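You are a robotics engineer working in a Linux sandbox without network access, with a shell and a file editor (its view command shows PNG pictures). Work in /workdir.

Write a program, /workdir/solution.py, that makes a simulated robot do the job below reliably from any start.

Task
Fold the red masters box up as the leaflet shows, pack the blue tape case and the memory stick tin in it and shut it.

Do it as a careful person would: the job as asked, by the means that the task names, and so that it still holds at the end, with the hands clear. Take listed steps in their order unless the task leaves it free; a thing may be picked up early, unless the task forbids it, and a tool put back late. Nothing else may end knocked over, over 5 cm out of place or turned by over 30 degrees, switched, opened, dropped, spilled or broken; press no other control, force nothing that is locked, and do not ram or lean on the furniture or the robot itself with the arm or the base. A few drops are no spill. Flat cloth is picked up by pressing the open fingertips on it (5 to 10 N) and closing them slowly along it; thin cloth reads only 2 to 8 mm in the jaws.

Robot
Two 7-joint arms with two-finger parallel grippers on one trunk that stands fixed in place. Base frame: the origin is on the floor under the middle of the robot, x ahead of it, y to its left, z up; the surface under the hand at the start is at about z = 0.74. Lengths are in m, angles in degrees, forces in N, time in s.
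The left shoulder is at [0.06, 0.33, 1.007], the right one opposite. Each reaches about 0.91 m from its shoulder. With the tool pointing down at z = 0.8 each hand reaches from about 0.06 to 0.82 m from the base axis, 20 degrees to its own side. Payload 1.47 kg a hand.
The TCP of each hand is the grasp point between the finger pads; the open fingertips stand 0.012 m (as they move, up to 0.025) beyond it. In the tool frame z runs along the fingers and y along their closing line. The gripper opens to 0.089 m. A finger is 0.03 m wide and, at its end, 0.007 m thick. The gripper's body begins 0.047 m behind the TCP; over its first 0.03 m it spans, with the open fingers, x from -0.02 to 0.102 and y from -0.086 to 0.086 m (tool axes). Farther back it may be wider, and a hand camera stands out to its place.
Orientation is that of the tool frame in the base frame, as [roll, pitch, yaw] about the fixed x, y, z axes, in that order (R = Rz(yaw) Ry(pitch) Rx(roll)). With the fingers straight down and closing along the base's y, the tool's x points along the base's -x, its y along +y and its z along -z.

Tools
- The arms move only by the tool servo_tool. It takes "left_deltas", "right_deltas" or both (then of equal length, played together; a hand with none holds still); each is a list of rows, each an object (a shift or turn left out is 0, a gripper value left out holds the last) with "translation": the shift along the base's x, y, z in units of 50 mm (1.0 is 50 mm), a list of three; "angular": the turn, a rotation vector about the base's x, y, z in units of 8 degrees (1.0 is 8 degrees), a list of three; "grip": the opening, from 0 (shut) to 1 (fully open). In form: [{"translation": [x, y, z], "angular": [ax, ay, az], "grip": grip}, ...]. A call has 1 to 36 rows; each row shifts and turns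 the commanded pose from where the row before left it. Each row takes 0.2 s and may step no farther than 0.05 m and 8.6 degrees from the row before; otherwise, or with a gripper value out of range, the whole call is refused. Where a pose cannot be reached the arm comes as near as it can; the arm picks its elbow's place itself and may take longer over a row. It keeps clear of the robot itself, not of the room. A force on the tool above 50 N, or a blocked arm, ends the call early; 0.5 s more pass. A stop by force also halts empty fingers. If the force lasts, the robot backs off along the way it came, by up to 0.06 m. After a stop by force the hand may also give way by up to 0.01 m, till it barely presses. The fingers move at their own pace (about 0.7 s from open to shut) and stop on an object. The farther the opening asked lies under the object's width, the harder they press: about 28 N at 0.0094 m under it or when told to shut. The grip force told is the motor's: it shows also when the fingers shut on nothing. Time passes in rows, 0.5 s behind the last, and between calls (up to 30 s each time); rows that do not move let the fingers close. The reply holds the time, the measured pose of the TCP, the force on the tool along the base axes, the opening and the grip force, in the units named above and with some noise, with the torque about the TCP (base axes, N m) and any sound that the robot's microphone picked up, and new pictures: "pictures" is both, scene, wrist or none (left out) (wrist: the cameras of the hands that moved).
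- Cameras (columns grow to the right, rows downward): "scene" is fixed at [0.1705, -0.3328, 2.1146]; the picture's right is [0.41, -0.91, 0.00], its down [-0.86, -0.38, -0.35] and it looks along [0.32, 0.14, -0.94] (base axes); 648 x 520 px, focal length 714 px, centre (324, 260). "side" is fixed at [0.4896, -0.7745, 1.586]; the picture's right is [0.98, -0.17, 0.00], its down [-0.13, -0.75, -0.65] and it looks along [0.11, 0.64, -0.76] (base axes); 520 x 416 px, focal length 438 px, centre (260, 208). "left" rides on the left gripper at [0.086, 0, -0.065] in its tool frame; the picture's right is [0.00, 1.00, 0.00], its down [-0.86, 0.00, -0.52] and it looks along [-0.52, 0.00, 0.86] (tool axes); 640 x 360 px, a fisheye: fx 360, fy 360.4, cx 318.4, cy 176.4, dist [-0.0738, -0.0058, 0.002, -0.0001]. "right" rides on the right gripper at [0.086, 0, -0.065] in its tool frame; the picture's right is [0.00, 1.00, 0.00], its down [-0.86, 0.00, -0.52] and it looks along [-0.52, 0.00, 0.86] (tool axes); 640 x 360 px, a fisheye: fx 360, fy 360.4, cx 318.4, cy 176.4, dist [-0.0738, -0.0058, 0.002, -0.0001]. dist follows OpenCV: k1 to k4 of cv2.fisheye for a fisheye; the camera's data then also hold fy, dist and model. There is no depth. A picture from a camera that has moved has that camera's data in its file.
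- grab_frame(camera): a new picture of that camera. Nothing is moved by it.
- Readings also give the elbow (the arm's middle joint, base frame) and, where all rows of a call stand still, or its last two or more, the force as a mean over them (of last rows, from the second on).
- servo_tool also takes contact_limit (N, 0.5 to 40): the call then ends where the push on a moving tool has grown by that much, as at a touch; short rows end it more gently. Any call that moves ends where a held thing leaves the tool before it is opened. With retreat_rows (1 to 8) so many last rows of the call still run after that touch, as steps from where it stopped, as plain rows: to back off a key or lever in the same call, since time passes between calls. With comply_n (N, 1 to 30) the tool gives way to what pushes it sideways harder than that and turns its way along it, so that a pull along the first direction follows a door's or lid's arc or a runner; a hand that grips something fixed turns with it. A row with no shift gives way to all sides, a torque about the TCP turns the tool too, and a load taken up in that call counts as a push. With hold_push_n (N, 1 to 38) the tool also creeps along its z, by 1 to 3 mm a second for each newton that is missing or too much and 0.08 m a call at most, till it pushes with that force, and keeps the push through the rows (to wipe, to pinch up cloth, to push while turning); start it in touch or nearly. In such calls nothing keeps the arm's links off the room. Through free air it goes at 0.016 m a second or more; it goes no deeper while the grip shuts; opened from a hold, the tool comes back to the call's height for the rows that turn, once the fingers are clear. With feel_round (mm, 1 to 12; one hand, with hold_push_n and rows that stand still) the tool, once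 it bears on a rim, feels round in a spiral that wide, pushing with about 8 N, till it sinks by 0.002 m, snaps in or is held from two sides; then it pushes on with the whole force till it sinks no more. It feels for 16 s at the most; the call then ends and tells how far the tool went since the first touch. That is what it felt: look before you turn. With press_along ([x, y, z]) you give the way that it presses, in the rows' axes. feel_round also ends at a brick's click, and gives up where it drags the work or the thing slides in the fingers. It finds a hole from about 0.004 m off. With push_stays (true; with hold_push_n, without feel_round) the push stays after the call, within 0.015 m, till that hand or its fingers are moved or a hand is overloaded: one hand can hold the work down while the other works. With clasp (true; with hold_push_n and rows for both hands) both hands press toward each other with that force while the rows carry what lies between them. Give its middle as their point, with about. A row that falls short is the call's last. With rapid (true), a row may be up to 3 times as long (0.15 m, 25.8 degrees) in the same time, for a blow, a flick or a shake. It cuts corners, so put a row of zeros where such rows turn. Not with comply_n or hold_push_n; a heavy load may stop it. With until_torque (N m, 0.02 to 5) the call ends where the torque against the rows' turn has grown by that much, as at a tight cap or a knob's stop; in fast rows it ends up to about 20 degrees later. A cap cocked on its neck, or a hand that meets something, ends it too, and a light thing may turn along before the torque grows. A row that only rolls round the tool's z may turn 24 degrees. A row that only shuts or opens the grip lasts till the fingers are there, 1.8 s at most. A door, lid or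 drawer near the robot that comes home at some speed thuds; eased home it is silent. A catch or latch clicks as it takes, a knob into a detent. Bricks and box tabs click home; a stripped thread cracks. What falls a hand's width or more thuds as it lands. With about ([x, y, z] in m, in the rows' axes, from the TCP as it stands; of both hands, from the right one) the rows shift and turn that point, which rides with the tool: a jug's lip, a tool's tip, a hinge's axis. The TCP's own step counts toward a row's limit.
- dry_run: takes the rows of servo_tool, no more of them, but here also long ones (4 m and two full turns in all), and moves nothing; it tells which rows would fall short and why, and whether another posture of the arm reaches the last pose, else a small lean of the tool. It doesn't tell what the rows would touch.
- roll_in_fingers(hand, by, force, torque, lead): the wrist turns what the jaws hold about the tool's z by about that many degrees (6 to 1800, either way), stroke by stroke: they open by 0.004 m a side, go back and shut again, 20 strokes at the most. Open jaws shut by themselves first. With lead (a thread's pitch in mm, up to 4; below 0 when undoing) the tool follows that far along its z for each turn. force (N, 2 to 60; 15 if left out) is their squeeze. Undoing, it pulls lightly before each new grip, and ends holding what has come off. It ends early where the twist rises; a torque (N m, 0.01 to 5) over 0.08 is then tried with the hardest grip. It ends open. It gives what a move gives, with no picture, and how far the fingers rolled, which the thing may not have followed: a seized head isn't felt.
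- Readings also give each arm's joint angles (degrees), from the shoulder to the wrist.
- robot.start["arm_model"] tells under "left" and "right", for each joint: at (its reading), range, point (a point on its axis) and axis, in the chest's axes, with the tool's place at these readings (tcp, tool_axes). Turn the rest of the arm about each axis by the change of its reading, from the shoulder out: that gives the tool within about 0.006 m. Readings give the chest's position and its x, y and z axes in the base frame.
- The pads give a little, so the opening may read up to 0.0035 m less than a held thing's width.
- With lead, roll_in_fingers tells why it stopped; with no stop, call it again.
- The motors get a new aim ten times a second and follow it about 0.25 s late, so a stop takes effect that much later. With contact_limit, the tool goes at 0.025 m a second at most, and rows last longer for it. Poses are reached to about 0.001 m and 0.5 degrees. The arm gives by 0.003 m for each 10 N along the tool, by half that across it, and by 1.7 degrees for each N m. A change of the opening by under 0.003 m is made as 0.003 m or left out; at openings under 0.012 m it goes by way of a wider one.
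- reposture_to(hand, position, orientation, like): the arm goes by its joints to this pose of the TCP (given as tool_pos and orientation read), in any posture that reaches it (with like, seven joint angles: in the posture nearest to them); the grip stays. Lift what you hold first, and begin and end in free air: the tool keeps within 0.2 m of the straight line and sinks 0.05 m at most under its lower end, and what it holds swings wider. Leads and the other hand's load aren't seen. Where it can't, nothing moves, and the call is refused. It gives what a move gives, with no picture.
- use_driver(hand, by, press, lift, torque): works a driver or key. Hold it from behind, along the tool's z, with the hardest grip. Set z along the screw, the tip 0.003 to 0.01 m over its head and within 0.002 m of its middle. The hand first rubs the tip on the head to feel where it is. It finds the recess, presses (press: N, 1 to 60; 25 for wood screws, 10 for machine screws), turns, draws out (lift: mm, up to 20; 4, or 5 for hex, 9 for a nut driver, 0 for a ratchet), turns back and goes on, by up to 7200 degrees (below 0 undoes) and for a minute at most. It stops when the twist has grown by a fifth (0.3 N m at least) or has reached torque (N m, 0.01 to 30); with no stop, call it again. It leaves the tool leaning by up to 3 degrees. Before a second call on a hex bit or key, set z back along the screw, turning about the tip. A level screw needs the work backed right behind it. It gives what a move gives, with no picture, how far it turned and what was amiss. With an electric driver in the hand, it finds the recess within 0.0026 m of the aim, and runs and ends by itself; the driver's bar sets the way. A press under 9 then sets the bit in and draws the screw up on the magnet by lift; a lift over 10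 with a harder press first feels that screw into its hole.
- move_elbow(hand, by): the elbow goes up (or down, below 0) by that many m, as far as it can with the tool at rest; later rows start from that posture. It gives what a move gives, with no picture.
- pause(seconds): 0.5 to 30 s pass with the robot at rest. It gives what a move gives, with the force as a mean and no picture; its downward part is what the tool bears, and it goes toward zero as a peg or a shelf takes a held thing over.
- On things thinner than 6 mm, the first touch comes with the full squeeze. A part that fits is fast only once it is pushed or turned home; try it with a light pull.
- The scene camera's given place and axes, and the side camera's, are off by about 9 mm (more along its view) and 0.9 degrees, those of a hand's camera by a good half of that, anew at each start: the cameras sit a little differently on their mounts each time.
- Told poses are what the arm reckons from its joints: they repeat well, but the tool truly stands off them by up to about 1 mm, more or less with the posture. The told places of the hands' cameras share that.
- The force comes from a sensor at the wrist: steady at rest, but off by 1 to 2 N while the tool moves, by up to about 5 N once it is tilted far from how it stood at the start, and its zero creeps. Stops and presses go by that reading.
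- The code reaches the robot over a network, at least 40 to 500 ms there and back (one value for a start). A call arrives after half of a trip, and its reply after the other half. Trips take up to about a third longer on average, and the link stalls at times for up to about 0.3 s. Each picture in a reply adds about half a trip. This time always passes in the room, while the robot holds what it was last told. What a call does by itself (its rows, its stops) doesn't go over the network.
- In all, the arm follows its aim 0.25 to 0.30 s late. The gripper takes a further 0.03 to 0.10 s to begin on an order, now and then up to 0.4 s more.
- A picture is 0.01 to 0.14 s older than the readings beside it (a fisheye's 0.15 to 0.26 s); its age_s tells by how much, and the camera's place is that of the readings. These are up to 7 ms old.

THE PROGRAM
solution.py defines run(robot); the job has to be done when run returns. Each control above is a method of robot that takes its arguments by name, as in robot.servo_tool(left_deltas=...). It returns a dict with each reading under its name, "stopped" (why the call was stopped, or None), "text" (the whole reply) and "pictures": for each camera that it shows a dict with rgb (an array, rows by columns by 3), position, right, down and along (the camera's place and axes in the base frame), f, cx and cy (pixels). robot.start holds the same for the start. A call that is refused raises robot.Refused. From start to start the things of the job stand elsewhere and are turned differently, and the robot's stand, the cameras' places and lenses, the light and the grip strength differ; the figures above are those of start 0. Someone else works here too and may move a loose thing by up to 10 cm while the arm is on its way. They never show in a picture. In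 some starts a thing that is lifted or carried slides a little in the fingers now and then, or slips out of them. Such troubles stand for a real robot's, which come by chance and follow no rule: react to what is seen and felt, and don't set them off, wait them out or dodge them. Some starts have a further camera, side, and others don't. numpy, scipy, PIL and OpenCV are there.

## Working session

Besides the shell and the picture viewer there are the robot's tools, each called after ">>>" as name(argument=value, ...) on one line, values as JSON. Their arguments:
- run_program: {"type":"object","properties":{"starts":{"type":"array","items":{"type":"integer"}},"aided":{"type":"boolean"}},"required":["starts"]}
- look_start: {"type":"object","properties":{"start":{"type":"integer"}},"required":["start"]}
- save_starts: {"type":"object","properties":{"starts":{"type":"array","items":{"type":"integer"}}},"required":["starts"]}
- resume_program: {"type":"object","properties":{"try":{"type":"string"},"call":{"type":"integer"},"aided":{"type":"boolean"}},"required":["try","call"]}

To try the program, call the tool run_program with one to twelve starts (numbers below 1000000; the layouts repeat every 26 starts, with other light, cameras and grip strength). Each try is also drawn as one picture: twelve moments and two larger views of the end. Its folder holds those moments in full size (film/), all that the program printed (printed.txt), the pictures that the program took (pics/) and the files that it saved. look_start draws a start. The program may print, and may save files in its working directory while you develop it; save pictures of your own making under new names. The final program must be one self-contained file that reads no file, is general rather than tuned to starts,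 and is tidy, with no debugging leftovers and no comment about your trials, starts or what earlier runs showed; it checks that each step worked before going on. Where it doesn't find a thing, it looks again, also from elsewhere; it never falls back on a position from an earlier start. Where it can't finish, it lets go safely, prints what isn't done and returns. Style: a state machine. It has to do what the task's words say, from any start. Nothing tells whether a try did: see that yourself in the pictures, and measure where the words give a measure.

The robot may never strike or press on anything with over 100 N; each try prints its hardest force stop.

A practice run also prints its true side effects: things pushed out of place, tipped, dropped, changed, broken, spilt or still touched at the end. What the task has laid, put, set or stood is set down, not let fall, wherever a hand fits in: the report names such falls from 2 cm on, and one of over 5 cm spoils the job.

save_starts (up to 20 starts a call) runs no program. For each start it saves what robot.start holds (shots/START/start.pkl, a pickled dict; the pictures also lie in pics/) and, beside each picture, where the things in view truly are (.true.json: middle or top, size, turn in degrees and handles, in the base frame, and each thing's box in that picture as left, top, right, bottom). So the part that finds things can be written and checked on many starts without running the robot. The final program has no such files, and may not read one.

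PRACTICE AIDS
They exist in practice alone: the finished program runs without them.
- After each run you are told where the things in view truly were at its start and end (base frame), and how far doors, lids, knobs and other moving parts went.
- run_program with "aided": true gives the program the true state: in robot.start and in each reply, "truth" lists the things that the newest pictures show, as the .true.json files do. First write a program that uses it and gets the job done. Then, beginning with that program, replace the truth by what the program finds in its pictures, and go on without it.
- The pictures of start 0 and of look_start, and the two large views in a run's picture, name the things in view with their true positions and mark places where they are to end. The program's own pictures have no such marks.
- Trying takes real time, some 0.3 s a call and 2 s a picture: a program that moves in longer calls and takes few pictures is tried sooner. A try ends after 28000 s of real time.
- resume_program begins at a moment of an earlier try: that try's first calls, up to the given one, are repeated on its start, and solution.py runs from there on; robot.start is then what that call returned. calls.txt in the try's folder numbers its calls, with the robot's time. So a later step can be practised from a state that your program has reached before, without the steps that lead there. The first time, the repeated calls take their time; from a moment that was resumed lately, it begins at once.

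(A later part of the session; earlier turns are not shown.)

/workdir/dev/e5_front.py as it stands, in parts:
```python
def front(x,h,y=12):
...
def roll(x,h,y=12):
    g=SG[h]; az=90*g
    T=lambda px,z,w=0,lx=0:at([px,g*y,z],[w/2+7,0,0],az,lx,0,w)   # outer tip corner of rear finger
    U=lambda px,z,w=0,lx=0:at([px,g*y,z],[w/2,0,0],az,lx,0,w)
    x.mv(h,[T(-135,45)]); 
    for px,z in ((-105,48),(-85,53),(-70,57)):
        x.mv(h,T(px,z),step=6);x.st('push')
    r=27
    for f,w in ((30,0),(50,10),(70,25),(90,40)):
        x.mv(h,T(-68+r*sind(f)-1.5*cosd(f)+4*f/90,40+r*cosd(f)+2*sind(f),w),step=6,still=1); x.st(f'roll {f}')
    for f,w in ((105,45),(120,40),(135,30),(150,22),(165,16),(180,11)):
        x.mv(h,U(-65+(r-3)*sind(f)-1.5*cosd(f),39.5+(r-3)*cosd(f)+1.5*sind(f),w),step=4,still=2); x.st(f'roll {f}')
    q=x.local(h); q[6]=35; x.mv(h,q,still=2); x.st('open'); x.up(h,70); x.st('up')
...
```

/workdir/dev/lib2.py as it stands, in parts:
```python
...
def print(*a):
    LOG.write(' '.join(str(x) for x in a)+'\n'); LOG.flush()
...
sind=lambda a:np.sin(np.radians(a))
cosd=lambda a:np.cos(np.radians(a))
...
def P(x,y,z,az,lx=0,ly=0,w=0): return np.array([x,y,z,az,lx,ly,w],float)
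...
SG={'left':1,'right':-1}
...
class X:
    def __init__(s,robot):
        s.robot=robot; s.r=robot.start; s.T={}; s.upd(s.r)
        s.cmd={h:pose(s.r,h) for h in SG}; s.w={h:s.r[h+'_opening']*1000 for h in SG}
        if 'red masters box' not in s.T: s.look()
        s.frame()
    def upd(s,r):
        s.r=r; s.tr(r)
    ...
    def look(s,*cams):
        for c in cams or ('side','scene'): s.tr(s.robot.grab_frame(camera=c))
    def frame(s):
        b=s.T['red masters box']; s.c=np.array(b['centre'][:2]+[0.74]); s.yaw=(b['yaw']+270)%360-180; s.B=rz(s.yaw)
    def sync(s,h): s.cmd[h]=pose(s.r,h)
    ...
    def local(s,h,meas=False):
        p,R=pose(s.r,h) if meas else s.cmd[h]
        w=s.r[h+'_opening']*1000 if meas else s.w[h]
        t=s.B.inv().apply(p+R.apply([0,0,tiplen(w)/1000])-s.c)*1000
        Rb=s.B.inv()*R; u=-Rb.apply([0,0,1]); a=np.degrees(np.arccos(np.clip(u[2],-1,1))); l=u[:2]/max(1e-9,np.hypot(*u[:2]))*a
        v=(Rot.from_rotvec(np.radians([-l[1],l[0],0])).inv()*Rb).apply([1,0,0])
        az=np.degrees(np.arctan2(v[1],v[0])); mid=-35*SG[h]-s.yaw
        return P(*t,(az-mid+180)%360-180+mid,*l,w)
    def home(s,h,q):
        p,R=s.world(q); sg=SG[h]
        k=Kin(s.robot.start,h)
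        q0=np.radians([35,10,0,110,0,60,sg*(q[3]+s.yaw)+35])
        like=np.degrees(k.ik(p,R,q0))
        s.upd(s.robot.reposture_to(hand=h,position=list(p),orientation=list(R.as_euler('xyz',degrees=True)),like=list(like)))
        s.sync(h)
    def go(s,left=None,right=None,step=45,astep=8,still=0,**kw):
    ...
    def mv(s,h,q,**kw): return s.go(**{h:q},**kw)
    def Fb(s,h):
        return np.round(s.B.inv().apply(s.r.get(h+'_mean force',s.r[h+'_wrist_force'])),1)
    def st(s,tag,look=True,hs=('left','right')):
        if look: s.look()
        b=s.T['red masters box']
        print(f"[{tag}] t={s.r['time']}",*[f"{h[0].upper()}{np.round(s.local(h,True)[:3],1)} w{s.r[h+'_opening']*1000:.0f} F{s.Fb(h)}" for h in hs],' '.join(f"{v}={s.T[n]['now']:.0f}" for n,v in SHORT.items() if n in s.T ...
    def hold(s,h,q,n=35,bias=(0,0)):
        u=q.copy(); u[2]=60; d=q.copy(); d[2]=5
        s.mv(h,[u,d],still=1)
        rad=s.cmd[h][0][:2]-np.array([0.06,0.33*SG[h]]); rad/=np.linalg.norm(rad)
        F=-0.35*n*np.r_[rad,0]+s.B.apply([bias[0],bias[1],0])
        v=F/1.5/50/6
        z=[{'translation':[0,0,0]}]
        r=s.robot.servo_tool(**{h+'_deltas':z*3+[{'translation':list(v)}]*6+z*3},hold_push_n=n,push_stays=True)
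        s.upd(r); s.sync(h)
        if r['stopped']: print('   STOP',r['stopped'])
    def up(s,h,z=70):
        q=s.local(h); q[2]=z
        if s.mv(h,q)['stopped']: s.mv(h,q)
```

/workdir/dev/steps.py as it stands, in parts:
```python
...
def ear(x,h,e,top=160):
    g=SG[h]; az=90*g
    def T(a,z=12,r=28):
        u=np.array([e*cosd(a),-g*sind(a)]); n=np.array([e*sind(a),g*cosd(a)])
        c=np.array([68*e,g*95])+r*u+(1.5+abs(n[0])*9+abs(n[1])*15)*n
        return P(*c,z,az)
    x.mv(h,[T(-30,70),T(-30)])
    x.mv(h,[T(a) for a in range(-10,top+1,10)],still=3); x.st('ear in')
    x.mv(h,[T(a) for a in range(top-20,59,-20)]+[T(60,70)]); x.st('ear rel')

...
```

```bash
cd /workdir && ./L 220; cat > M <<'E'
#!/usr/bin/env python3
# montage of the last run's pictures: ./M cam [cols] [scale] [first] [count]
import sys,glob,cv2,numpy as np
run=sorted(glob.glob('/workdir/runs/*'))[-1]
a=sys.argv[1:]+[None]*5
fs=sorted(glob.glob(f'{run}/pics/*_{a[0]}.png'),key=lambda f:int(f.split('/')[-1].split('_')[0])); cols=int(a[1] or 3); sc=float(a[2] or .75)
fs=fs[int(a[3] or 0):][:int(a[4] or 12)]
ims=[]
for f in fs:
    im=cv2.resize(cv2.imread(f),None,fx=sc,fy=sc,interpolation=cv2.INTER_AREA); cv2.putText(im,f.split('/')[-1][:-4],(4,14),0,.5,(0,255,255),1); ims.append(im)
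while len(ims)%cols: ims.append(ims[0]*0)
cv2.imwrite('/workdir/v/m.png',np.vstack([np.hstack(ims[i:i+cols]) for i in range(0,len(ims),cols)]))
E
chmod +x M; ./M left 2 1
```

```text
/workdir/runs/024_start25
[0] t=178.2 L[-76.1  11.9  57.6] w0 F[-1.4  0.3  1.6] R[ 27.2 -58.    1.8] w27 F[ 1.3 -1.4 33.9] LS=71 RS=70 LF=88 RF=87 LB=84 RB=88 FW=85 WT=16 IW=21 [0. 0. 1.] -96.0 0
   ! left hand out of reach, approached as far as the arm can: row 4 (row 4: the arm would meet the other arm; short by 0.006 m and 0.0 degrees)
[roll 50] t=181.3 L[-60.5  11.7  58.4] w0 F[-5.8 -0.   2.4] R[ 27.4 -58.    1.9] w26 F[ 2.1 -1.1 33.5] LS=71 RS=70 LF=102 RF=101 LB=84 RB=88 FW=94 WT=19 IW=23 [0. 0. 1.] -96.0 0
   ! left hand out of reach, approached as far as the arm can: row 1 (row 1: the arm would meet the other arm; short by 0.005 m and 0.0 degrees)
[roll 70] t=182.9 L[-60.4  11.7  58.4] w0 F[-5.7  0.   2.4] R[ 27.5 -58.    1.9] w26 F[ 2.3 -1.1 33.5] LS=71 RS=70 LF=102 RF=101 LB=84 RB=88 FW=94 WT=19 IW=23 [0. 0. 1.] -96.0 0
   STOP stopped in row 5 (left hand): the force on the tool passed its limit at 51 N (the readings are from after the stop); the commanded pose is now the measured one
[roll 90] t=185.3 L[-49.2  12.   59. ] w0 F[-2.2  1.1  2.8] R[ 32.4 -60.9   3.1] w24 F[ 0.6 -0.8  3.6] LS=67 RS=67 LF=103 RF=103 LB=84 RB=88 FW=95 WT=18 IW=24 [ 8. -1.  1.] -99.0 0
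[roll 105] t=188.0 L[-41.3  10.8  48.9] w0 F[-10.    6.3  24.5] R[ 32.7 -60.2   3.1] w24 F[ 2.1 -0.5  2.4] LS=70 RS=70 LF=117 RF=117 LB=84 RB=88 FW=99 WT=28 IW=41 [ 8. -1.  1.] -99.0 0
```

View /workdir/v/m.png

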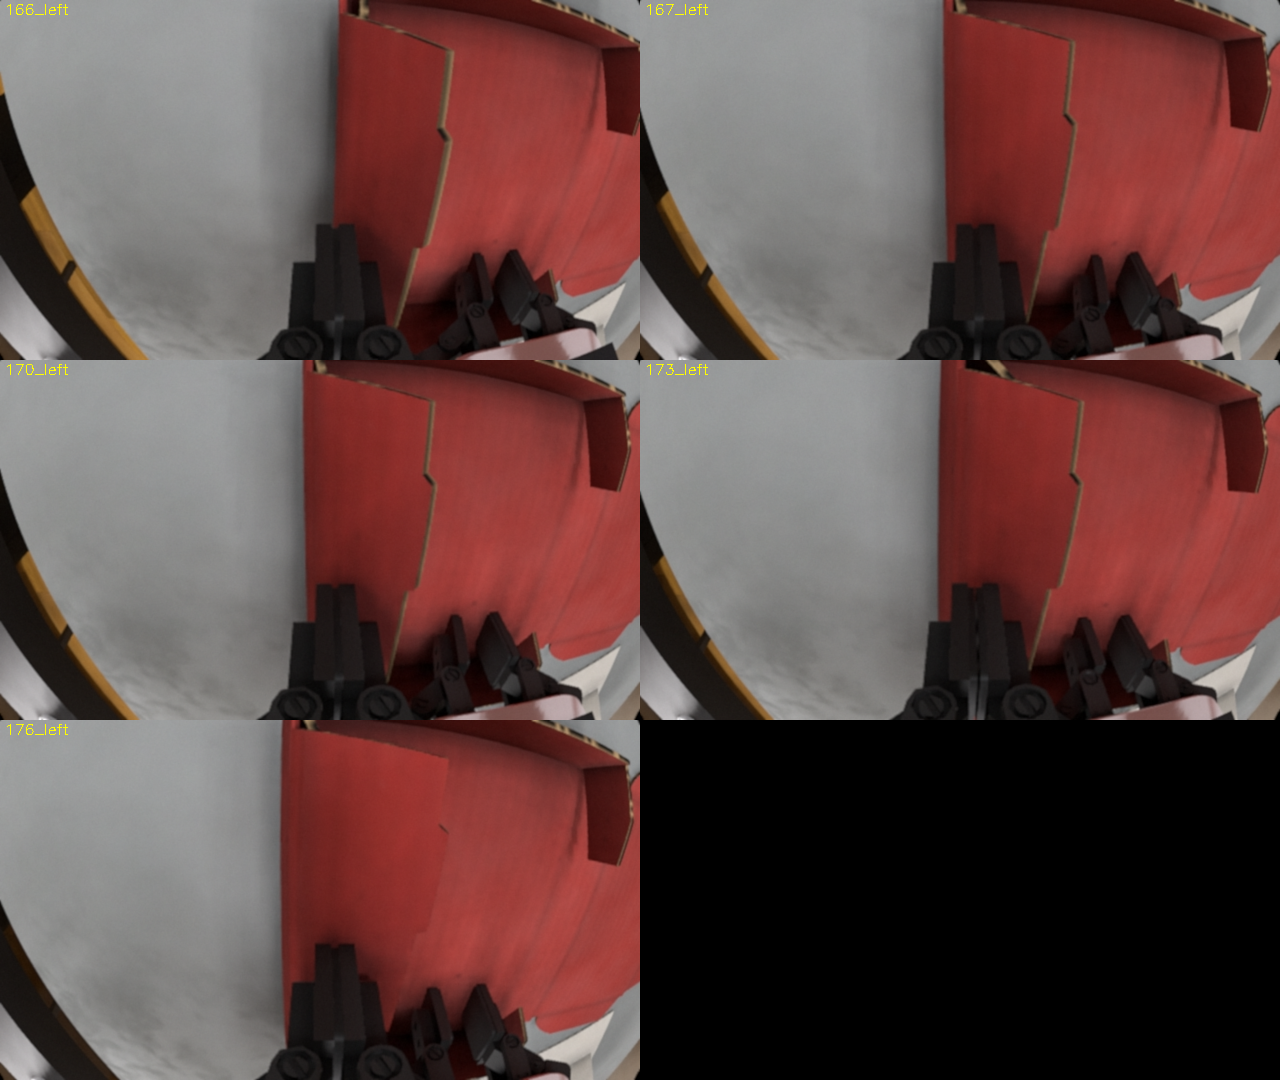

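```bash
cd /workdir && for r in 007 008 009 010 011; do echo == $r; cat runs/${r}_*/log.txt runs/${r}_*/printed.txt 2>/dev/null | cut -c1-190 | tail -14; done
```

```text
== 007
z0 3.7 [-0.07 -0.04  0.15]
131 [ -0.2 131.2   3.3] [-0.48  0.28  1.92] [-0.36 -3.62 20.29]
129.5 [  0.3 130.1   3.5] [-0.67  0.59  1.67] [-0.31 -3.51 20.22]
128 [  0.4 128.3   3.5] [-0.36  1.    1.76] [-0.29 -3.53 20.26]
126.5 [  0.2 126.5   3.5] [-0.61  0.26  1.19] [-0.24 -3.44 20.19]
125 [ -0.  125.3   3.6] [-0.08  0.22  0.29] [-0.34 -3.47 20.27]
123.5 [  0.5 123.1   3.5] [-0.09  0.64  1.53] [-0.24 -3.4  20.22]
122 [  0.4 122.7   3.5] [-0.08  1.48  2.4 ] [-0.24 -3.39 20.19]
5 [  0.1 122.4   5.9] [-0.18  0.    0.03] [-0.27 -3.34 20.18]
10 [  0.6 122.    9. ] [-0.16 -0.09  0.1 ] [-0.3  -3.35 20.17]
25 [  0.  119.5  16.5] [0.03 0.01 0.08] [-0.19 -3.29 20.12]
[up] t=110.3 L[  0.  104.5  16.4] F[0.03 0.01 0.08] R[ -0.  -38.3   3.9] F[-0.19 -3.29 20.12] {} [0.564, 0.001, 0.741] -95.0 0 
[rel] t=111.9 L[ -0.5 125.2  24.6] F[-0.02  0.13  0.1 ] R[ -0.  -38.3   3.9] F[-0.05 -2.86 19.96] {} [0.564, 0.001, 0.741] -95.0 0 
[rel] t=115.8 L[  0.3 150.6  79.6] F[-0.04  0.03  0.07] R[ -3.3 -38.8  66.6] F[ 0.47 -0.28  0.05] {} [0.562, 0.0, 0.741] -95.0 0 
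== 008
[up] t=47.5 L[ -0.1 121.2  24.9] F[-0.04  0.01  0.07] R[  0.3 -39.4   3.7] F[-3.   -4.49 24.46] {} [0.563, -0.005, 0.741] -95.0 0 
[rel] t=49.4 L[ -0.  146.8  25.6] F[-0.02  0.17 -0.02] R[  0.4 -39.4   3.7] F[-3.2  -4.47 24.49] {} [0.563, -0.005, 0.741] -95.0 0 
===== narrow
z0 1.0 [0.   0.1  0.22]
121.30000000000001 [  0.8 129.4   0.3] [-2.15  9.98  3.61] [-2.82 -4.34 24.28]
5 [  0.7 129.1   2. ] [ 0.38  9.42 -0.97] [-3.   -4.58 24.53] 2.5
10 [  0.8 128.8   5.2] [ 0.85  9.13 -1.93] [-3.04 -4.69 24.59] 7.2
15 [  0.9 128.5   7.6] [ 0.82  9.85 -2.4 ] [-3.01 -4.76 24.59] 10.8
20 [  0.2 118.7  13. ] [ 0.05  1.72 -0.45] [-2.78 -4.55 24.41] 0.1
30 [  0.4 117.1  19.7] [-0.17 -0.02 -0.08] [-2.67 -4.42 24.35] 0.1
40 [  0.2 113.8  25.5] [-0.16 -0.02 -0.09] [-2.54 -4.31 24.25] 0.1
[up] t=71.6 L[  0.2 128.8  25.4] F[-0.16 -0.02 -0.09] R[ -0.3 -39.3   3.7] F[-2.54 -4.31 24.25] {} [0.563, -0.005, 0.741] -95.0 0 
[rel] t=73.5 L[  0.3 154.   24.4] F[-0.07  0.14 -0.03] R[ -0.3 -39.2   3.7] F[-2.35 -4.   24.08] {} [0.563, -0.005, 0.741] -95.0 0 
[rel] t=77.4 L[  0.4 150.1  79.1] F[-0.07 -0.15 -0.09] R[ -1.8 -40.7  65.8] F[ 0.27 -0.37  0.01] {} [0.561, -0.007, 0.742] -95.0 0 
== 009
20 [  0.9 126.1  10. ] [-1.11 14.05 -1.36] [-6.47 -8.15 29.07] 15.0
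25 [  1.1 124.6  14. ] [-1.23 13.88  0.03] [-6.3  -8.1  28.98] 21.6
30 [  1.  122.4  18.8] [-0.41 13.07  1.55] [-6.19 -8.22 29.  ] 29.7
35 [  1.3 122.1  19.2] [-0.48 12.85  2.12] [-6.05 -8.21 28.94] 30.9
40 [  1.4 121.9  19.5] [-0.57 12.71  2.51] [-5.93 -8.23 28.91] 31.4
50 [  1.5 121.3  19.7] [-1.72 14.2   3.64] [-5.82 -8.3  28.86] 31.7
60 [  1.8 120.6  20.1] [-3.25 16.12  5.21] [-5.64 -8.38 28.82] 32.8
70 [  2.6 117.8  22.8] [-5.12 20.63  9.91] [-5.35 -8.83 28.87] 37.9
80 [  3.8 112.5  27. ] [-6.41 22.63 16.19] [-4.81 -9.62 28.88] 47.7
90 [ 3.6 84.1 36.7] [-11.06   9.28  28.07] [-4.04 -8.93 28.22] 96.0
[up] t=38.5 L[ 3.6 91.1 36.9] F[-11.06   9.28  28.07] R[  2.2 -40.7   3.8] F[-4.04 -8.93 28.22] {'left side': 96.2} [0.564, -0.008, 0.741] -96.0 0 
[rel] t=40.7 L[  0.2 146.6  24.5] F[-0.13  0.26  0.  ] R[  2.3 -40.6   3.7] F[-4.69 -9.43 29.23] {'left side': 43.1} [0.564, -0.008, 0.741] -96.0 0 
[later] t=40.7 L[  0.2 146.6  24.5] F[-0.13  0.26  0.  ] R[  2.3 -40.6   3.7] F[-4.69 -9.43 29.23] {'left side': 43.1} [0.565, -0.007, 0.741] -96.0 0 
[rel] t=53.5 L[  0.6 150.7  79.1] F[-0.29  0.04  0.16] R[ -1.3 -41.6  63. ] F[-0.27 -0.58  0.55] {'left side': 43.1} [0.563, -0.008, 0.742] -96.0 0 
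== 010
120 [ 1.7 77.7 28.5] [-0.08  1.59  2.11] 72 119.4
135 [ 1.8 71.6 23.6] [0.91 2.23 2.41] 97 134.0
150 [ 1.9 68.7 20.7] [-2.44  6.01  8.8 ] 316 140.6
165 [ 2.  66.2 17.2] [-6.55  8.8  15.8 ] 538 147.6
180 [ 2.1 63.1 11.6] [-7.71  7.75 18.92] 616 160.2
165 [ 2.1 63.5 13.1] [-2.3   3.59  7.7 ] 257 158.3
150 [ 2.1 66.2 17.7] [1.37 1.51 2.5 ] 88 149.1
135 [ 1.1 71.4 23. ] [-0.64  0.56  1.61] 44 135.1
120 [ 1.4 76.9 27. ] [-0.13  0.61  1.01] 30 122.3
105 [ 1.3 84.9 30.4] [-1.07 -0.02  1.61] 10 108.9
90 [ 1.6 93.2 32.1] [-0.32 -0.09  3.27] -8 95.8
75 [ 1.6 99.9 32. ] [-1.91  0.1   6.16] -49 85.6
[rel] t=91.4 L[  1.1 146.7  23.6] F[ 0.06  0.48 -0.13] R[  1.9 -37.7   3.9] F[-1.82 -4.4  28.79] {'left front ear': -38.6, 'left side': 80.9, 'left back ear': -38.8} [0.564, -0.005, 0.741] -
[rel] t=93.2 L[  1.9 149.6  78.5] F[-0.33  0.13  0.02] R[ -1.9 -41.6  60.5] F[ 0.29 -0.46  0.43] {'left front ear': -38.6, 'left side': 80.9, 'left back ear': -38.8} [0.562, -0.007, 0.742] -
== 011
back 90 [ 0.1 92.4 31.8] [-0.28  1.05  0.14] 32 93.9 -0.0
rel [ -0.5 129.   29.6] [-0.09 -0.05 -0.04] 0 71.8 -0.0
135 [ 0.  71.3 25.7] [-1.42  4.27  1.85] 141 134.6 -0.8
back 90 [ 0.2 91.8 32.4] [-0.47  0.97  0.05] 30 95.3 -1.0
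rel [  0.4 128.2  29.7] [-0.16  0.06 -0.07] 4 75.8 -1.0
135 [ 0.6 70.9 26.3] [-1.37  4.15  1.68] 138 134.9 -1.4
back 90 [-0.6 91.4 33.2] [ 0.22  0.85 -0.02] 27 96.5 -1.4
rel [  0.  127.5  29.8] [-0.13 -0.1  -0.13] 2 77.9 -1.4
135 [ 0.6 70.1 27. ] [-0.95  4.07  1.34] 132 135.1 -1.7
wait [ 1.1 70.1 27.1] [-0.61  3.89  1.23] 126 135.1 -1.7
back 90 [-0.3 90.9 33.4] [-0.42  0.55  0.16] 18 97.6 -1.4
rel [ -0.3 127.3  30.3] [-0.08 -0.21  0.13] -11 80.4 -1.4
wait [ -0.3 127.2  30.3] [-0.13 -0.3   0.11] -13 80.4 -1.4
[rel] t=137.2 L[  0.9 147.4  82. ] F[-0.28  0.03  0.3 ] R[ -1.8 -41.7  61.2] F[ 0.04 -0.41  0.5 ] {'left front ear': -1.4, 'left side': 80.4, 'left back ear': -1.4} [0.562, -0.006, 0.742] -9
```

```bash
cd /workdir && cat > dev/e7.py <<'E'
def side(x,h,tops):
    g=SG[h]; az=90*g
    T=lambda y,z:P(0,g*(y+15),z,az)
    x.mv(h,[T(137,60),T(137,4)],still=1)
    x.mv(h,T(137,-6),step=2,contact_limit=2)
    z0=x.local(h,True)[2]
    pre=14
    x.mv(h,T(129.5-pre,z0-0.3),step=4,still=1)
    x.st('pre',False)
    x.mv(h,[T(91.5+(38-pre)*cosd(a),z0+(38-pre*np.interp(a,[0,50],[0,0.6]))*sind(a)) for a in range(5,56,5)])
    x.st('lifted')
    x.mv(h,[T(135,25),T(135,4)],step=15)
    x.st('rel')
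    arc=lambda a,r=30:T(91.5+r*cosd(a)+1.5*sind(a),1.5+r*sind(a)-1.5*cosd(a))
    x.mv(h,[T(126,8),T(120,18),T(108,26)],step=8)
    for top in tops:
        x.mv(h,[arc(a) for a in np.linspace(90,top,5)],step=8,still=3); x.st(f'top {top}')
        x.mv(h,[arc(a) for a in np.linspace(top,90,5)]+[T(110,30)],step=8); x.st('rel')
    x.mv(h,[T(120,70)],step=10)
def run(robot):
    x=X(robot)
    x.home('left',P(0,200,150,90)); x.home('right',P(0,-200,150,-90))
    x.hold('right',P(0,-50,0,-90,w=55),bias=(0,7)); x.st('hold'); x.frame()
    side(x,'left',(140,145,150,155,160))
    x.up('right'); x.go(right=P(0,-160,70,-90)); x.look(); x.frame()
    x.hold('left',P(0,50,0,90,w=55),bias=(0,-7)); x.st('hold'); x.frame()
    side(x,'right',(150,150,150,150))
    ear(x,'right',-1); ear(x,'right',1)
    x.go(right=P(0,-160,70,-90));x.up('left'); x.go(left=P(0,160,70,90)); x.look(); x.frame()
    x.hold('right',P(0,-50,0,-90,w=55)); x.st('hold'); x.frame()
    ear(x,'left',-1); ear(x,'left',1)
    x.go(left=P(-100,100,70,90));x.up('right',30); x.st('end')
E
sed -i 's/x.mv(h,\[T(-30,70),T(-30)\])/x.mv(h,[T(-50,70),T(-50)])/; s/range(-10,top+1,10)/range(-40,top+1,10)/' dev/steps.py
cat dev/lib2.py dev/steps.py dev/e7.py > solution.py
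```

```text
(no output)
```

>>> run_program(starts=[25], aided=true)

```text
start 25: the program ran to its end; ended at 179 s after 134 calls; force stops 0; side effects: none; picture: runs/025_start25/film.png
truly, at the start (base frame, m): red masters box middle [0.56, -0.007, 0.741], turned -96.0 degrees; blue tape case middle [0.416, 0.279, 0.748], turned -84.0 degrees; red masters box inside top [0.562, -0.007, 0.743], turned -96.0 degrees; memory stick tin middle [0.495, -0.238, 0.748], turned -86.0 degrees; red masters box right front ear middle [0.458, -0.108, 0.741], turned to 0.0 degrees (shut 90.0, open 0.0); red masters box right side middle [0.549, -0.117, 0.741], turned to 0.0 degrees (shut 90.0, open 0.0); red masters box right back ear middle [0.639, -0.126, 0.741], turned to 0.0 degrees (shut 90.0, open 0.0); red masters box left front ear middle [0.479, 0.112, 0.741], turned to 0.0 degrees (shut 90.0, open 0.0); red masters box front wall middle [0.469, 0.002, 0.741], turned to -0.0 degrees (shut 90.0, open 0.0); red masters box wall top middle [0.447, 0.004, 0.741], turned to 0.0 degrees (shut 90.0, open 0.0); red masters box inner wall middle [0.425, 0.006, 0.741], turned to 0.0 degrees (shut 90.0, open 0.0); red masters box left side middle [0.571, 0.103, 0.741], turned to 0.0 degrees (shut 90.0, open 0.0); red masters box back wall middle [0.65, -0.016, 0.741], turned to 0.0 degrees (shut 90.0, open 0.0); red masters box right lid wing middle [0.728, -0.125, 0.741], turned to 0.0 degrees (shut 90.0, open 0.0); red masters box left back ear middle [0.66, 0.094, 0.741], turned to 0.0 degrees (shut 90.0, open 0.0); box leaflet middle [0.776, -0.38, 0.873], turned -74.0 degrees
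truly, at the end (base frame, m): red masters box middle [0.566, -0.008, 0.742], turned -95.0 degrees; blue tape case middle [0.416, 0.279, 0.748], turned -84.0 degrees; red masters box inside top [0.567, -0.008, 0.743], turned -95.0 degrees; memory stick tin middle [0.495, -0.238, 0.748], turned -86.0 degrees; red masters box right side middle [0.557, -0.103, 0.76], turned to 78.6 degrees (shut 90.0, open 0.0); red masters box right front ear middle [0.489, -0.073, 0.765], turned to 85.5 degrees (shut 90.0, open 0.0); red masters box right back ear middle [0.628, -0.088, 0.764], turned to 86.8 degrees (shut 90.0, open 0.0); red masters box left front ear middle [0.504, 0.07, 0.764], turned to 87.1 degrees (shut 90.0, open 0.0); red masters box front wall middle [0.475, 0.001, 0.742], turned to 0.0 degrees (shut 90.0, open 0.0); red masters box back wall middle [0.656, -0.016, 0.742], turned to -0.0 degrees (shut 90.0, open 0.0); red masters box left side middle [0.575, 0.086, 0.76], turned to 80.2 degrees (shut 90.0, open 0.0); red masters box wall top middle [0.453, 0.003, 0.742], turned to -0.0 degrees (shut 90.0, open 0.0); red masters box inner wall middle [0.431, 0.005, 0.742], turned to -0.0 degrees (shut 90.0, open 0.0); red masters box left back ear middle [0.642, 0.058, 0.764], turned to 85.8 degrees (shut 90.0, open 0.0); red masters box lid middle [0.741, -0.025, 0.742], turned to -0.0 degrees (shut 90.0, open 0.0); red masters box right lid wing middle [0.734, -0.125, 0.742], turned to 0.0 degrees (shut 90.0, open 0.0)
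truly, parts that move: red masters box right front ear turns from 90 (shut) to 0 (open) degrees: 0 at the start, -17.6 to 158.6 on the way, 85.5 at the end; red masters box right side turns from 90 (shut) to 0 (open) degrees: 0 at the start, 0 to 142.4 on the way, 78.6 at the end; red masters box right back ear turns from 90 (shut) to 0 (open) degrees: 0 at the start, -17.5 to 161 on the way, 86.8 at the end; red masters box left front ear turns from 90 (shut) to 0 (open) degrees: 0 at the start, -30.8 to 161.1 on the way, 87.1 at the end; red masters box front wall turns from 90 (shut) to 0 (open) degrees: -0 at the start, -0 to -0 on the way, 0 at the end; red masters box wall top turns from 90 (shut) to 0 (open) degrees: 0 at the start, 0 to 0 on the way, -0 at the end; red masters box inner wall turns from 90 (shut) to 0 (open) degrees: 0 at the start, 0 to 0 on the way, -0 at the end; red masters box left side turns from 90 (shut) to 0 (open) degrees: 0 at the start, 0 to 147.4 on the way, 80.2 at the end
```

```bash
cd /workdir && ./L 220 | sed -E 's/ R\[[^]]*\] w[0-9]+ F(\[[^]]*\])/ R\1/'
```

```text
/workdir/runs/025_start25
[hold] t=16.9 L[ -0.6 199.8 163.1] w89 F[-0. -0.  0.] R[-4.6 -7.7 34.2]  [1. 1. 1.] -96.0 0
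[pre] t=23.9 L[ -0.3 144.    0.4] w0 F[-4.2 16.2  5.6] R[-4.4 -7.4 33.8]  [0. 0. 1.] -96.0 0
[lifted] t=26.8 L[  0.1 133.6  27. ] w0 F[-5.3 17.   9. ] R[-4.2 -7.7 33.6] LS=45 [1. 0. 1.] -96.0 0
[rel] t=29.0 L[ -0.8 150.    4.1] w0 F[-0.4  0.1  0.3] R[-4.4 -7.7 34. ] LS=19 [1. 0. 1.] -96.0 0
[top 140] t=34.0 L[ 0.3 85.5 24.7] w0 F[-0.7  2.4  4.1] R[-4.2 -7.4 33.7] LS=135 LF=-1 LB=-1 [1. 0. 1.] -96.0 0
[rel] t=37.0 L[ -0.2 124.9  29.6] w0 F[-0.1  0.1  0.2] R[-4.  -7.3 33.6] LS=73 LF=-1 LB=-1 [1. 0. 1.] -96.0 0
[top 145] t=40.3 L[-0.4 84.7 22.3] w0 F[-3.5  5.4  7. ] R[-3.9 -7.1 33.5] LS=139 LF=-9 LB=-9 [1. 0. 1.] -96.0 0
[rel] t=43.2 L[ -1.1 124.4  29.9] w0 F[-0.1 -0.1  0. ] R[-4.  -7.  33.6] LS=78 LF=-1 LB=-1 [1. 0. 1.] -96.0 0
[top 150] t=46.5 L[-0.2 83.7 21.3] w0 F[-3.8  7.1  8.9] R[-4.3 -7.6 34.6] LS=142 LF=-16 LB=-16 [1. 0. 1.] -96.0 0
[rel] t=49.5 L[ -0.5 124.4  29.8] w0 F[-0.1  0.1  0.2] R[-4.4 -7.9 35.4] LS=82 LF=-3 LB=-3 [1. 0. 1.] -96.0 0
[top 155] t=53.6 L[-0.1 83.5 20.3] w0 F[-4.9  8.4 10. ] R[-4.1 -7.7 34.8] LS=144 LF=-21 LB=-21 [1. 0. 1.] -96.0 0
[rel] t=57.3 L[ -0.2 124.2  30.1] w0 F[-0.1 -0.  -0.1] R[-4.2 -7.7 35.1] LS=84 LF=-7 LB=-7 [2. 0. 1.] -96.0 0
[top 160] t=61.4 L[-0.4 82.4 18.9] w0 F[-6.6  9.1 13.2] R[-3.9 -7.4 34.6] LS=147 LF=-31 LB=-31 [2. 0. 1.] -96.0 0
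[rel] t=65.2 L[ -1.  124.5  30.1] w0 F[-0.1 -0.1  0. ] R[-4.  -7.3 34.8] LS=86 LF=-14 LB=-14 [2. 0. 1.] -96.0 0
   STOP stopped in row 2 (right hand): the held thing left the tool; the commanded pose is now the measured one
[hold] t=78.0 L[ 0.3 49.1  2.5] w57 F[-5.   7.  34.1] R[ 0.4 -0.4  0. ] LS=86 LF=-14 LB=-14 [1. 0. 1.] -96.0 0
[pre] t=83.8 L[-0.3 49.1  2.7] w58 F[-3.8  7.  33.2] R[ -5.2 -18.5   8. ] LS=86 LF=-14 LB=-14 [0. 0. 1.] -96.0 0
[lifted] t=86.7 L[-0.1 49.5  2.6] w58 F[-3.6  7.4 33.2] R[ -4.5 -18.8  10.1] LS=86 RS=44 LF=-14 LB=-14 [1. 0. 1.] -95.0 0
[rel] t=88.8 L[ 0.  49.5  2.6] w58 F[-4.   7.2 33.6] R[ 0.3 -0.3  0.2] LS=86 RS=19 LF=-14 LB=-14 [1. 0. 1.] -95.0 0
[top 150] t=93.9 L[ 0.1 49.4  2.6] w58 F[-3.4  7.1 33.1] R[-3.1 -6.   8. ] LS=86 RS=139 LF=-14 RF=-10 LB=-14 RB=-10 [1. 0. 1.] -95.0 0
[rel] t=96.8 L[ 0.1 49.3  2.6] w58 F[-3.9  7.  33.6] R[ 0.4 -0.5 -0.1] LS=86 RS=75 LF=-14 RF=-1 LB=-14 RB=-1 [1. 0. 1.] -95.0 0
[top 150] t=100.1 L[ 0.3 49.2  2.4] w57 F[-4.8  7.6 34.6] R[-3.5 -7.7  8. ] LS=86 RS=141 LF=-14 RF=-14 LB=-14 RB=-14 [1. 0. 1.] -95.0 0
[rel] t=103.0 L[ 0.5 49.1  2.4] w57 F[-5.8  7.8 35.5] R[ 0.4 -0.3  0. ] LS=86 RS=80 LF=-14 LB=-14 [1. 0. 1.] -95.0 0
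[top 150] t=106.3 L[ 0.5 49.   2.8] w58 F[-5.1  7.7 34.9] R[-3.9 -7.8  9. ] LS=86 RS=142 LF=-14 RF=-16 LB=-14 RB=-16 [1. 0. 1.] -95.0 0
[rel] t=109.2 L[ 0.5 48.8  2.7] w58 F[-4.   6.7 34.1] R[ 0.4 -0.5  0. ] LS=86 RS=82 LF=-14 RF=-3 LB=-14 RB=-3 [1. 0. 1.] -95.0 0
[top 150] t=112.6 L[ 0.5 48.8  2.7] w58 F[-3.4  6.5 33.7] R[-3.6 -8.3  8.4] LS=86 RS=142 LF=-14 RF=-18 LB=-14 RB=-18 [1. 0. 1.] -95.0 0
[rel] t=115.5 L[ 0.5 48.7  2.7] w58 F[-3.6  6.6 34. ] R[ 0.6 -0.1 -0.1] LS=86 RS=83 LF=-14 RF=-4 LB=-14 RB=-4 [1. 0. 1.] -95.0 0
[ear in] t=125.7 L[ 0.8 48.3  2.7] w58 F[-3.4  6.2 33.9] R[0.3 0.2 0.3] LS=86 RS=79 LF=-14 RF=159 LB=-14 RB=-4 [ 1. -1.  1.] -95.0 0
[ear rel] t=128.4 L[ 0.9 48.2  2.7] w58 F[-3.1  6.3 33.5] R[ 0.6 -0.1 -0.1] LS=86 RS=79 LF=-14 RF=86 LB=-14 RB=-4 [ 1. -1.  1.] -95.0 0
[ear in] t=136.5 L[ 1.  47.9  2.6] w58 F[-3.   5.7 33.6] R[0.6 0.1 0. ] LS=86 RS=79 LF=-14 RF=86 LB=-14 RB=161 [ 1. -1.  1.] -95.0 0
[ear rel] t=139.2 L[ 1.  48.   2.5] w58 F[-2.7  5.6 33.3] R[ 0.3 -0.5 -0.2] LS=86 RS=79 LF=-14 RF=86 LB=-14 RB=87 [ 1. -1.  1.] -96.0 0
   STOP stopped in row 2 (left hand): the held thing left the tool; the commanded pose is now the measured one
[hold] t=151.9 L[ -1.8 159.7  69.8] w0 F[-0.2  0.   0.1] R[-4.5 -2.6 34. ] LS=86 RS=79 LF=-14 RF=86 LB=-14 RB=87 [1. 0. 1.] -96.0 0
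[ear in] t=160.3 L[-48.5  67.4  11.9] w0 F[-0.2 -0.6  0.4] R[-4.1 -2.1 34.2] LS=81 RS=79 LF=161 RF=86 LB=-14 RB=87 [1. 0. 1.] -95.0 0
[ear rel] t=163.0 L[-96.9  79.6  69.1] w0 F[-0.1 -0.  -0.1] R[-4.3 -2.3 34.6] LS=81 RS=79 LF=87 RF=86 LB=-14 RB=87 [1. 0. 1.] -95.0 0
[ear in] t=171.2 L[48.  67.4 11.9] w0 F[ 0.  -0.7  0.1] R[-4.1 -2.  34.4] LS=80 RS=79 LF=87 RF=86 LB=159 RB=87 [1. 0. 1.] -95.0 0
[ear rel] t=174.0 L[95.6 79.1 69.4] w0 F[ 0.  -0.3 -0.2] R[-3.5 -2.  33.6] LS=80 RS=79 LF=87 RF=86 LB=86 RB=87 [1. 0. 1.] -95.0 0
   STOP stopped in row 1 (right hand): the held thing left the tool; the commanded pose is now the measured one
[end] t=178.1 L[-100.5  100.1   69.2] w0 F[ 0.  -0.1  0.1] R[ 0.4  0.  -0.3] LS=80 RS=79 LF=87 RF=86 LB=86 RB=87 [ 0. -1.  2.] -95.0 0
```

```bash
cd /workdir && python3 - <<'E'
s=open('dev/lib2.py').read()
s=s.replace("d=q.copy(); d[2]=5\n","d=q.copy(); d[2]=5+15*abs(sind(q[5]))\n").replace("hold_push_n=n,push_stays=True)\n        s.upd(r)","hold_push_n=n,push_stays=True,press_along=[0,0,-1])\n        s.upd(r)")
s=s.replace("""*[f"{h[0].upper()}{np.round(s.local(h,True)[:3],1)} w{s.r[h+'_opening']*1000:.0f} F{s.Fb(h)}" for h in hs]""","""*[(f"{h[0].upper()}{np.round(s.local(h,True)[:3],1)} w{s.r[h+'_opening']*1000:.0f} " if h!=s.holder else 'H')+f"F{s.Fb(h)}" for h in hs]""")
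s=s.replace("s.robot=robot; s.r=robot.start;","s.holder=None; s.robot=robot; s.r=robot.start;").replace("        s.upd(r); s.sync(h)\n        if r['stopped']: print('   STOP',r['stopped'])","        s.upd(r); s.sync(h); s.holder=h\n        if r['stopped']: print('   STOP',r['stopped'])")
s=s.replace("        q=s.local(h); q[2]=z\n","        q=s.local(h); q[2]=z; s.holder=None if s.holder==h else s.holder\n")
open('dev/lib2.py','w').write(s)
s=open('dev/e5_front.py').read()
s=s[:s.index('def run')].replace('y=12','y=25')
s=s.replace("x.st(f'roll {f}')","x.st(f'roll {f}'); x.robot.grab_frame(camera=h)")
s+='''def run(robot):
    x=X(robot)
    x.look(); x.frame()
    x.hold('right',P(30,-45,0,-90,0,-18,w=25),bias=(-6,0)); x.st('hold'); x.frame()
    front(x,'left'); x.frame(); roll(x,'left')
'''
open('dev/e5.py','w').write(s)
E
cat dev/lib2.py dev/steps.py dev/e5.py > solution.py
```

```text
(no output)
```

>>> resume_program(try="025_start25", call=132, aided=true)

```text
start 25: the program ran to its end; ended at 249 s after 89 calls; force stops 0; side effects: mb box is still touched; picture: runs/026_start25/film.png
truly, at the start (base frame, m): red masters box middle [0.56, -0.007, 0.741], turned -96.0 degrees; blue tape case middle [0.416, 0.279, 0.748], turned -84.0 degrees; red masters box inside top [0.562, -0.007, 0.743], turned -96.0 degrees; memory stick tin middle [0.495, -0.238, 0.748], turned -86.0 degrees; red masters box right front ear middle [0.458, -0.108, 0.741], turned to 0.0 degrees (shut 90.0, open 0.0); red masters box right side middle [0.549, -0.117, 0.741], turned to 0.0 degrees (shut 90.0, open 0.0); red masters box right back ear middle [0.639, -0.126, 0.741], turned to 0.0 degrees (shut 90.0, open 0.0); red masters box left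 front ear middle [0.479, 0.112, 0.741], turned to 0.0 degrees (shut 90.0, open 0.0); red masters box front wall middle [0.469, 0.002, 0.741], turned to -0.0 degrees (shut 90.0, open 0.0); red masters box wall top middle [0.447, 0.004, 0.741], turned to 0.0 degrees (shut 90.0, open 0.0); red masters box inner wall middle [0.425, 0.006, 0.741], turned to 0.0 degrees (shut 90.0, open 0.0); red masters box left side middle [0.571, 0.103, 0.741], turned to 0.0 degrees (shut 90.0, open 0.0); red masters box back wall middle [0.65, -0.016, 0.741], turned to 0.0 degrees (shut 90.0, open 0.0); red masters box right lid wing middle [0.728, -0.125, 0.741], turned to 0.0 degrees (shut 90.0, open 0.0); red masters box left back ear middle [0.66, 0.094, 0.741], turned to 0.0 degrees (shut 90.0, open 0.0); box leaflet middle [0.776, -0.38, 0.873], turned -74.0 degrees
truly, at the end (base frame, m): red masters box middle [0.572, -0.008, 0.741], turned -97.0 degrees; blue tape case middle [0.416, 0.279, 0.748], turned -84.0 degrees; red masters box inside top [0.574, -0.009, 0.743], turned -97.0 degrees; memory stick tin middle [0.495, -0.238, 0.748], turned -86.0 degrees; red masters box right back ear middle [0.633, -0.088, 0.763], turned to 86.8 degrees (shut 90.0, open 0.0); red masters box right side middle [0.561, -0.101, 0.761], turned to 83.6 degrees (shut 90.0, open 0.0); red masters box inner wall middle [0.488, 0.001, 0.791], turned to 73.1 degrees (shut 90.0, open 0.0); red masters box wall top middle [0.476, 0.003, 0.775], turned to 7.2 degrees (shut 90.0, open 0.0); red masters box front wall middle [0.489, 0.001, 0.757], turned to 52.9 degrees (shut 90.0, open 0.0); red masters box left front ear middle [0.511, 0.069, 0.763], turned to 87.1 degrees (shut 90.0, open 0.0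); red masters box back wall middle [0.662, -0.019, 0.741], turned to 0.1 degrees (shut 90.0, open 0.0); red masters box right front ear middle [0.494, -0.07, 0.763], turned to 85.6 degrees (shut 90.0, open 0.0); red masters box left side middle [0.583, 0.084, 0.761], turned to 84.5 degrees (shut 90.0, open 0.0); red masters box left back ear middle [0.65, 0.055, 0.762], turned to 85.7 degrees (shut 90.0, open 0.0); red masters box lid middle [0.747, -0.029, 0.742], turned to -0.1 degrees (shut 90.0, open 0.0); red masters box right lid wing middle [0.738, -0.13, 0.742], turned to 0.0 degrees (shut 90.0, open 0.0)
truly, parts that move: red masters box right front ear turns from 90 (shut) to 0 (open) degrees: 0 at the start, -17.6 to 158.6 on the way, 85.6 at the end; red masters box right side turns from 90 (shut) to 0 (open) degrees: 0 at the start, 0 to 142.4 on the way, 83.6 at the end; red masters box right back ear turns from 90 (shut) to 0 (open) degrees: 0 at the start, -17.5 to 161 on the way, 86.8 at the end; red masters box left front ear turns from 90 (shut) to 0 (open) degrees: 0 at the start, -30.8 to 161.1 on the way, 87.1 at the end; red masters box front wall turns from 90 (shut) to 0 (open) degrees: -0 at the start, -0.1 to 92.2 on the way, 52.9 at the end; red masters box wall top turns from 90 (shut) to 0 (open) degrees: 0 at the start, 0 to 19.3 on the way, 7.2 at the end; red masters box inner wall turns from 90 (shut) to 0 (open) degrees: 0 at the start, 0 to 126.3 on the way, 73.1 at the end; red masters box left side turns from 90 (shut) to 0 (open) degrees: 0 at the start, 0 to 147.4 on the way, 84.5 at the end
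```

```bash
cd /workdir && ./L 220; ./M left 3 .66 0 9
```

```text
/workdir/runs/026_start25
[hold] t=184.3 L[-99.2 103.   69.7] w0 F[-0.1 -0.1  0.1] HF[-1.   0.4 34.6] LS=80 RS=79 LF=87 RF=86 LB=86 RB=87 [1. 1. 1.] -95.0 0
z0 0.7920302477490844
[pre] t=190.2 L[-120.2   25.1    2.8] w63 F[-14.2   2.8   5.8] HF[ 0.8  0.5 33.6] LS=80 RS=79 LF=87 RF=86 LB=86 RB=87 [ 3. -1.  1.] -96.0 0
[lifted] t=194.2 L[-79.2  25.4  40.9] w62 F[-2.6  2.4  7.7] HF[ 1.  -0.2 35.5] LS=80 RS=79 LF=87 RF=86 LB=86 RB=87 WT=14 IW=87 [ 5. -1.  1.] -97.0 0
[rel] t=196.9 L[-113.    24.6   13.8] w60 F[ 0.  -0.1  0. ] HF[ 1.1 -0.2 35.1] LS=80 RS=79 LF=87 RF=86 LB=86 RB=87 WT=7 IW=43 [ 5. -1.  1.] -97.0 0
[pinch] t=200.4 L[-110.5   23.9   16. ] w3 F[ 2.2 -1.5  1.5] HF[ 1.1 -0.3 35.2] LS=80 RS=79 LF=87 RF=86 LB=86 RB=87 FW=2 WT=13 IW=73 [ 5. -1.  1.] -97.0 0
25.4 0.0033
[up] t=202.9 L[-106.5   23.8   32.1] w3 F[ 1.8 -3.1 -5.1] HF[ 0.8 -0.3 35.5] LS=80 RS=79 LF=87 RF=86 LB=86 RB=87 FW=24 WT=12 IW=53 [ 5. -1.  1.] -97.0 0
[up] t=205.4 L[-94.5  23.4  47.3] w3 F[-5.9 -1.7  0.5] HF[ 1.2 -0.2 35.2] LS=80 RS=79 LF=87 RF=86 LB=86 RB=87 FW=49 WT=8 IW=33 [ 5. -1.  1.] -97.0 0
[up] t=207.9 L[-69.9  22.6  57.5] w3 F[-5.1 -1.2  7.1] HF[ 1.   0.1 35.2] LS=80 RS=79 LF=88 RF=88 LB=86 RB=87 FW=84 WT=4 IW=2 [ 5. -1.  1.] -97.0 0
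[rel] t=210.2 L[-89.4  25.3  55.2] w50 F[-0.1  0.1  0.1] HF[ 0.7 -0.2 35.7] LS=80 RS=79 LF=87 RF=86 LB=86 RB=87 FW=41 WT=8 IW=27 [ 5. -1.  1.] -97.0 0
[rel] t=212.2 L[-150.2   25.    95.7] w0 F[-0.3 -0.   0. ] HF[ 1.  -0.3 35.4] LS=80 RS=79 LF=87 RF=86 LB=86 RB=87 FW=41 WT=8 IW=27 [ 5. -1.  1.] -97.0 0
[push] t=215.8 L[-111.4   25.4   48.5] w0 F[-1.6  0.2  1. ] HF[ 0.6 -0.2 35.6] LS=80 RS=79 LF=87 RF=86 LB=86 RB=87 FW=53 WT=8 IW=33 [0. 0. 1.] -97.0 0
[push] t=218.0 L[-91.8  25.   53.5] w0 F[-1.8 -1.1  0.8] HF[ 0.8 -0.1 35.6] LS=80 RS=79 LF=87 RF=86 LB=86 RB=87 FW=71 WT=9 IW=35 [0. 0. 1.] -97.0 0
[push] t=219.9 L[-76.4  25.8  57.7] w0 F[-1.9 -0.   0.5] HF[ 0.5 -0.2 35.8] LS=80 RS=79 LF=88 RF=87 LB=86 RB=87 FW=82 WT=10 IW=37 [0. 0. 1.] -97.0 0
[roll 30] t=222.0 L[-61.   25.2  65.2] w0 F[-1.8 -0.2  0.8] HF[ 0.7 -0.2 35.7] LS=80 RS=79 LF=88 RF=88 LB=86 RB=87 FW=85 WT=11 IW=41 [0. 0. 1.] -97.0 0
[roll 50] t=224.3 L[-58.   25.3  59.7] w10 F[-1.6 -0.8  2. ] HF[ 0.7 -0.2 35.6] LS=80 RS=79 LF=90 RF=90 LB=86 RB=87 FW=90 WT=12 IW=50 [0. 0. 1.] -97.0 0
[roll 70] t=226.5 L[-58.2  25.6  53. ] w25 F[-0.6 -0.2  3.3] HF[ 0.7 -0.3 35.5] LS=80 RS=78 LF=94 RF=94 LB=86 RB=87 FW=91 WT=15 IW=62 [0. 0. 1.] -97.0 0
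[roll 90] t=228.8 L[-61.9  25.6  45.1] w40 F[-0.4  0.2  4.2] HF[ 0.9 -0.1 35.4] LS=80 RS=78 LF=100 RF=98 LB=86 RB=87 FW=92 WT=18 IW=74 [0. 0. 1.] -97.0 0
[roll 105] t=231.2 L[-61.2  25.6  37.9] w46 F[ 0.1 -0.1  4.3] HF[ 0.8 -0.3 35.6] LS=80 RS=78 LF=101 RF=99 LB=86 RB=87 FW=92 WT=19 IW=85 [0. 0. 1.] -97.0 0
[roll 120] t=233.7 L[-60.7  25.3  33. ] w40 F[0.6 0.1 5.3] HF[ 0.8 -0.2 35.6] LS=80 RS=78 LF=94 RF=93 LB=86 RB=87 FW=91 WT=19 IW=97 [0. 0. 1.] -97.0 0
[roll 135] t=236.2 L[-57.8  25.3  30.3] w31 F[-0.2  1.2  9.2] HF[ 0.9 -0.2 35.4] LS=80 RS=80 LF=92 RF=92 LB=86 RB=87 FW=91 WT=19 IW=104 [0. 0. 1.] -97.0 0
[roll 150] t=239.1 L[-60.1  25.4  28.9] w25 F[-5.   3.2 16. ] HF[ 1.2 -0.  35.1] LS=81 RS=81 LF=92 RF=92 LB=86 RB=87 FW=91 WT=19 IW=111 [0. 0. 1.] -97.0 0
[roll 165] t=241.8 L[-62.3  25.2  28.2] w21 F[-4.7  2.8 18.1] HF[ 1.3 -0.  35.1] LS=82 RS=82 LF=91 RF=91 LB=86 RB=87 FW=90 WT=19 IW=118 [0. 0. 1.] -97.0 0
[roll 180] t=244.1 L[-63.4  25.2  27.5] w20 F[-1.   1.8 18. ] HF[ 1.1 -0.  35.2] LS=83 RS=83 LF=90 RF=90 LB=86 RB=87 FW=90 WT=19 IW=122 [0. 0. 1.] -97.0 0
[open] t=246.9 L[-65.6  25.7  19.3] w36 F[ 1. -0.  4.] HF[ 0.7 -0.3 35.7] LS=84 RS=84 LF=90 RF=90 LB=86 RB=87 FW=90 WT=15 IW=126 [0. 0. 1.] -97.0 0
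[up] t=248.7 L[-68.2  25.8  70. ] w35 F[-0.3  0.2 -0.3] HF[ 0.8 -0.2 35.3] LS=84 RS=84 LF=87 RF=86 LB=86 RB=87 FW=53 WT=7 IW=73 [0. 0. 1.] -97.0 0
```

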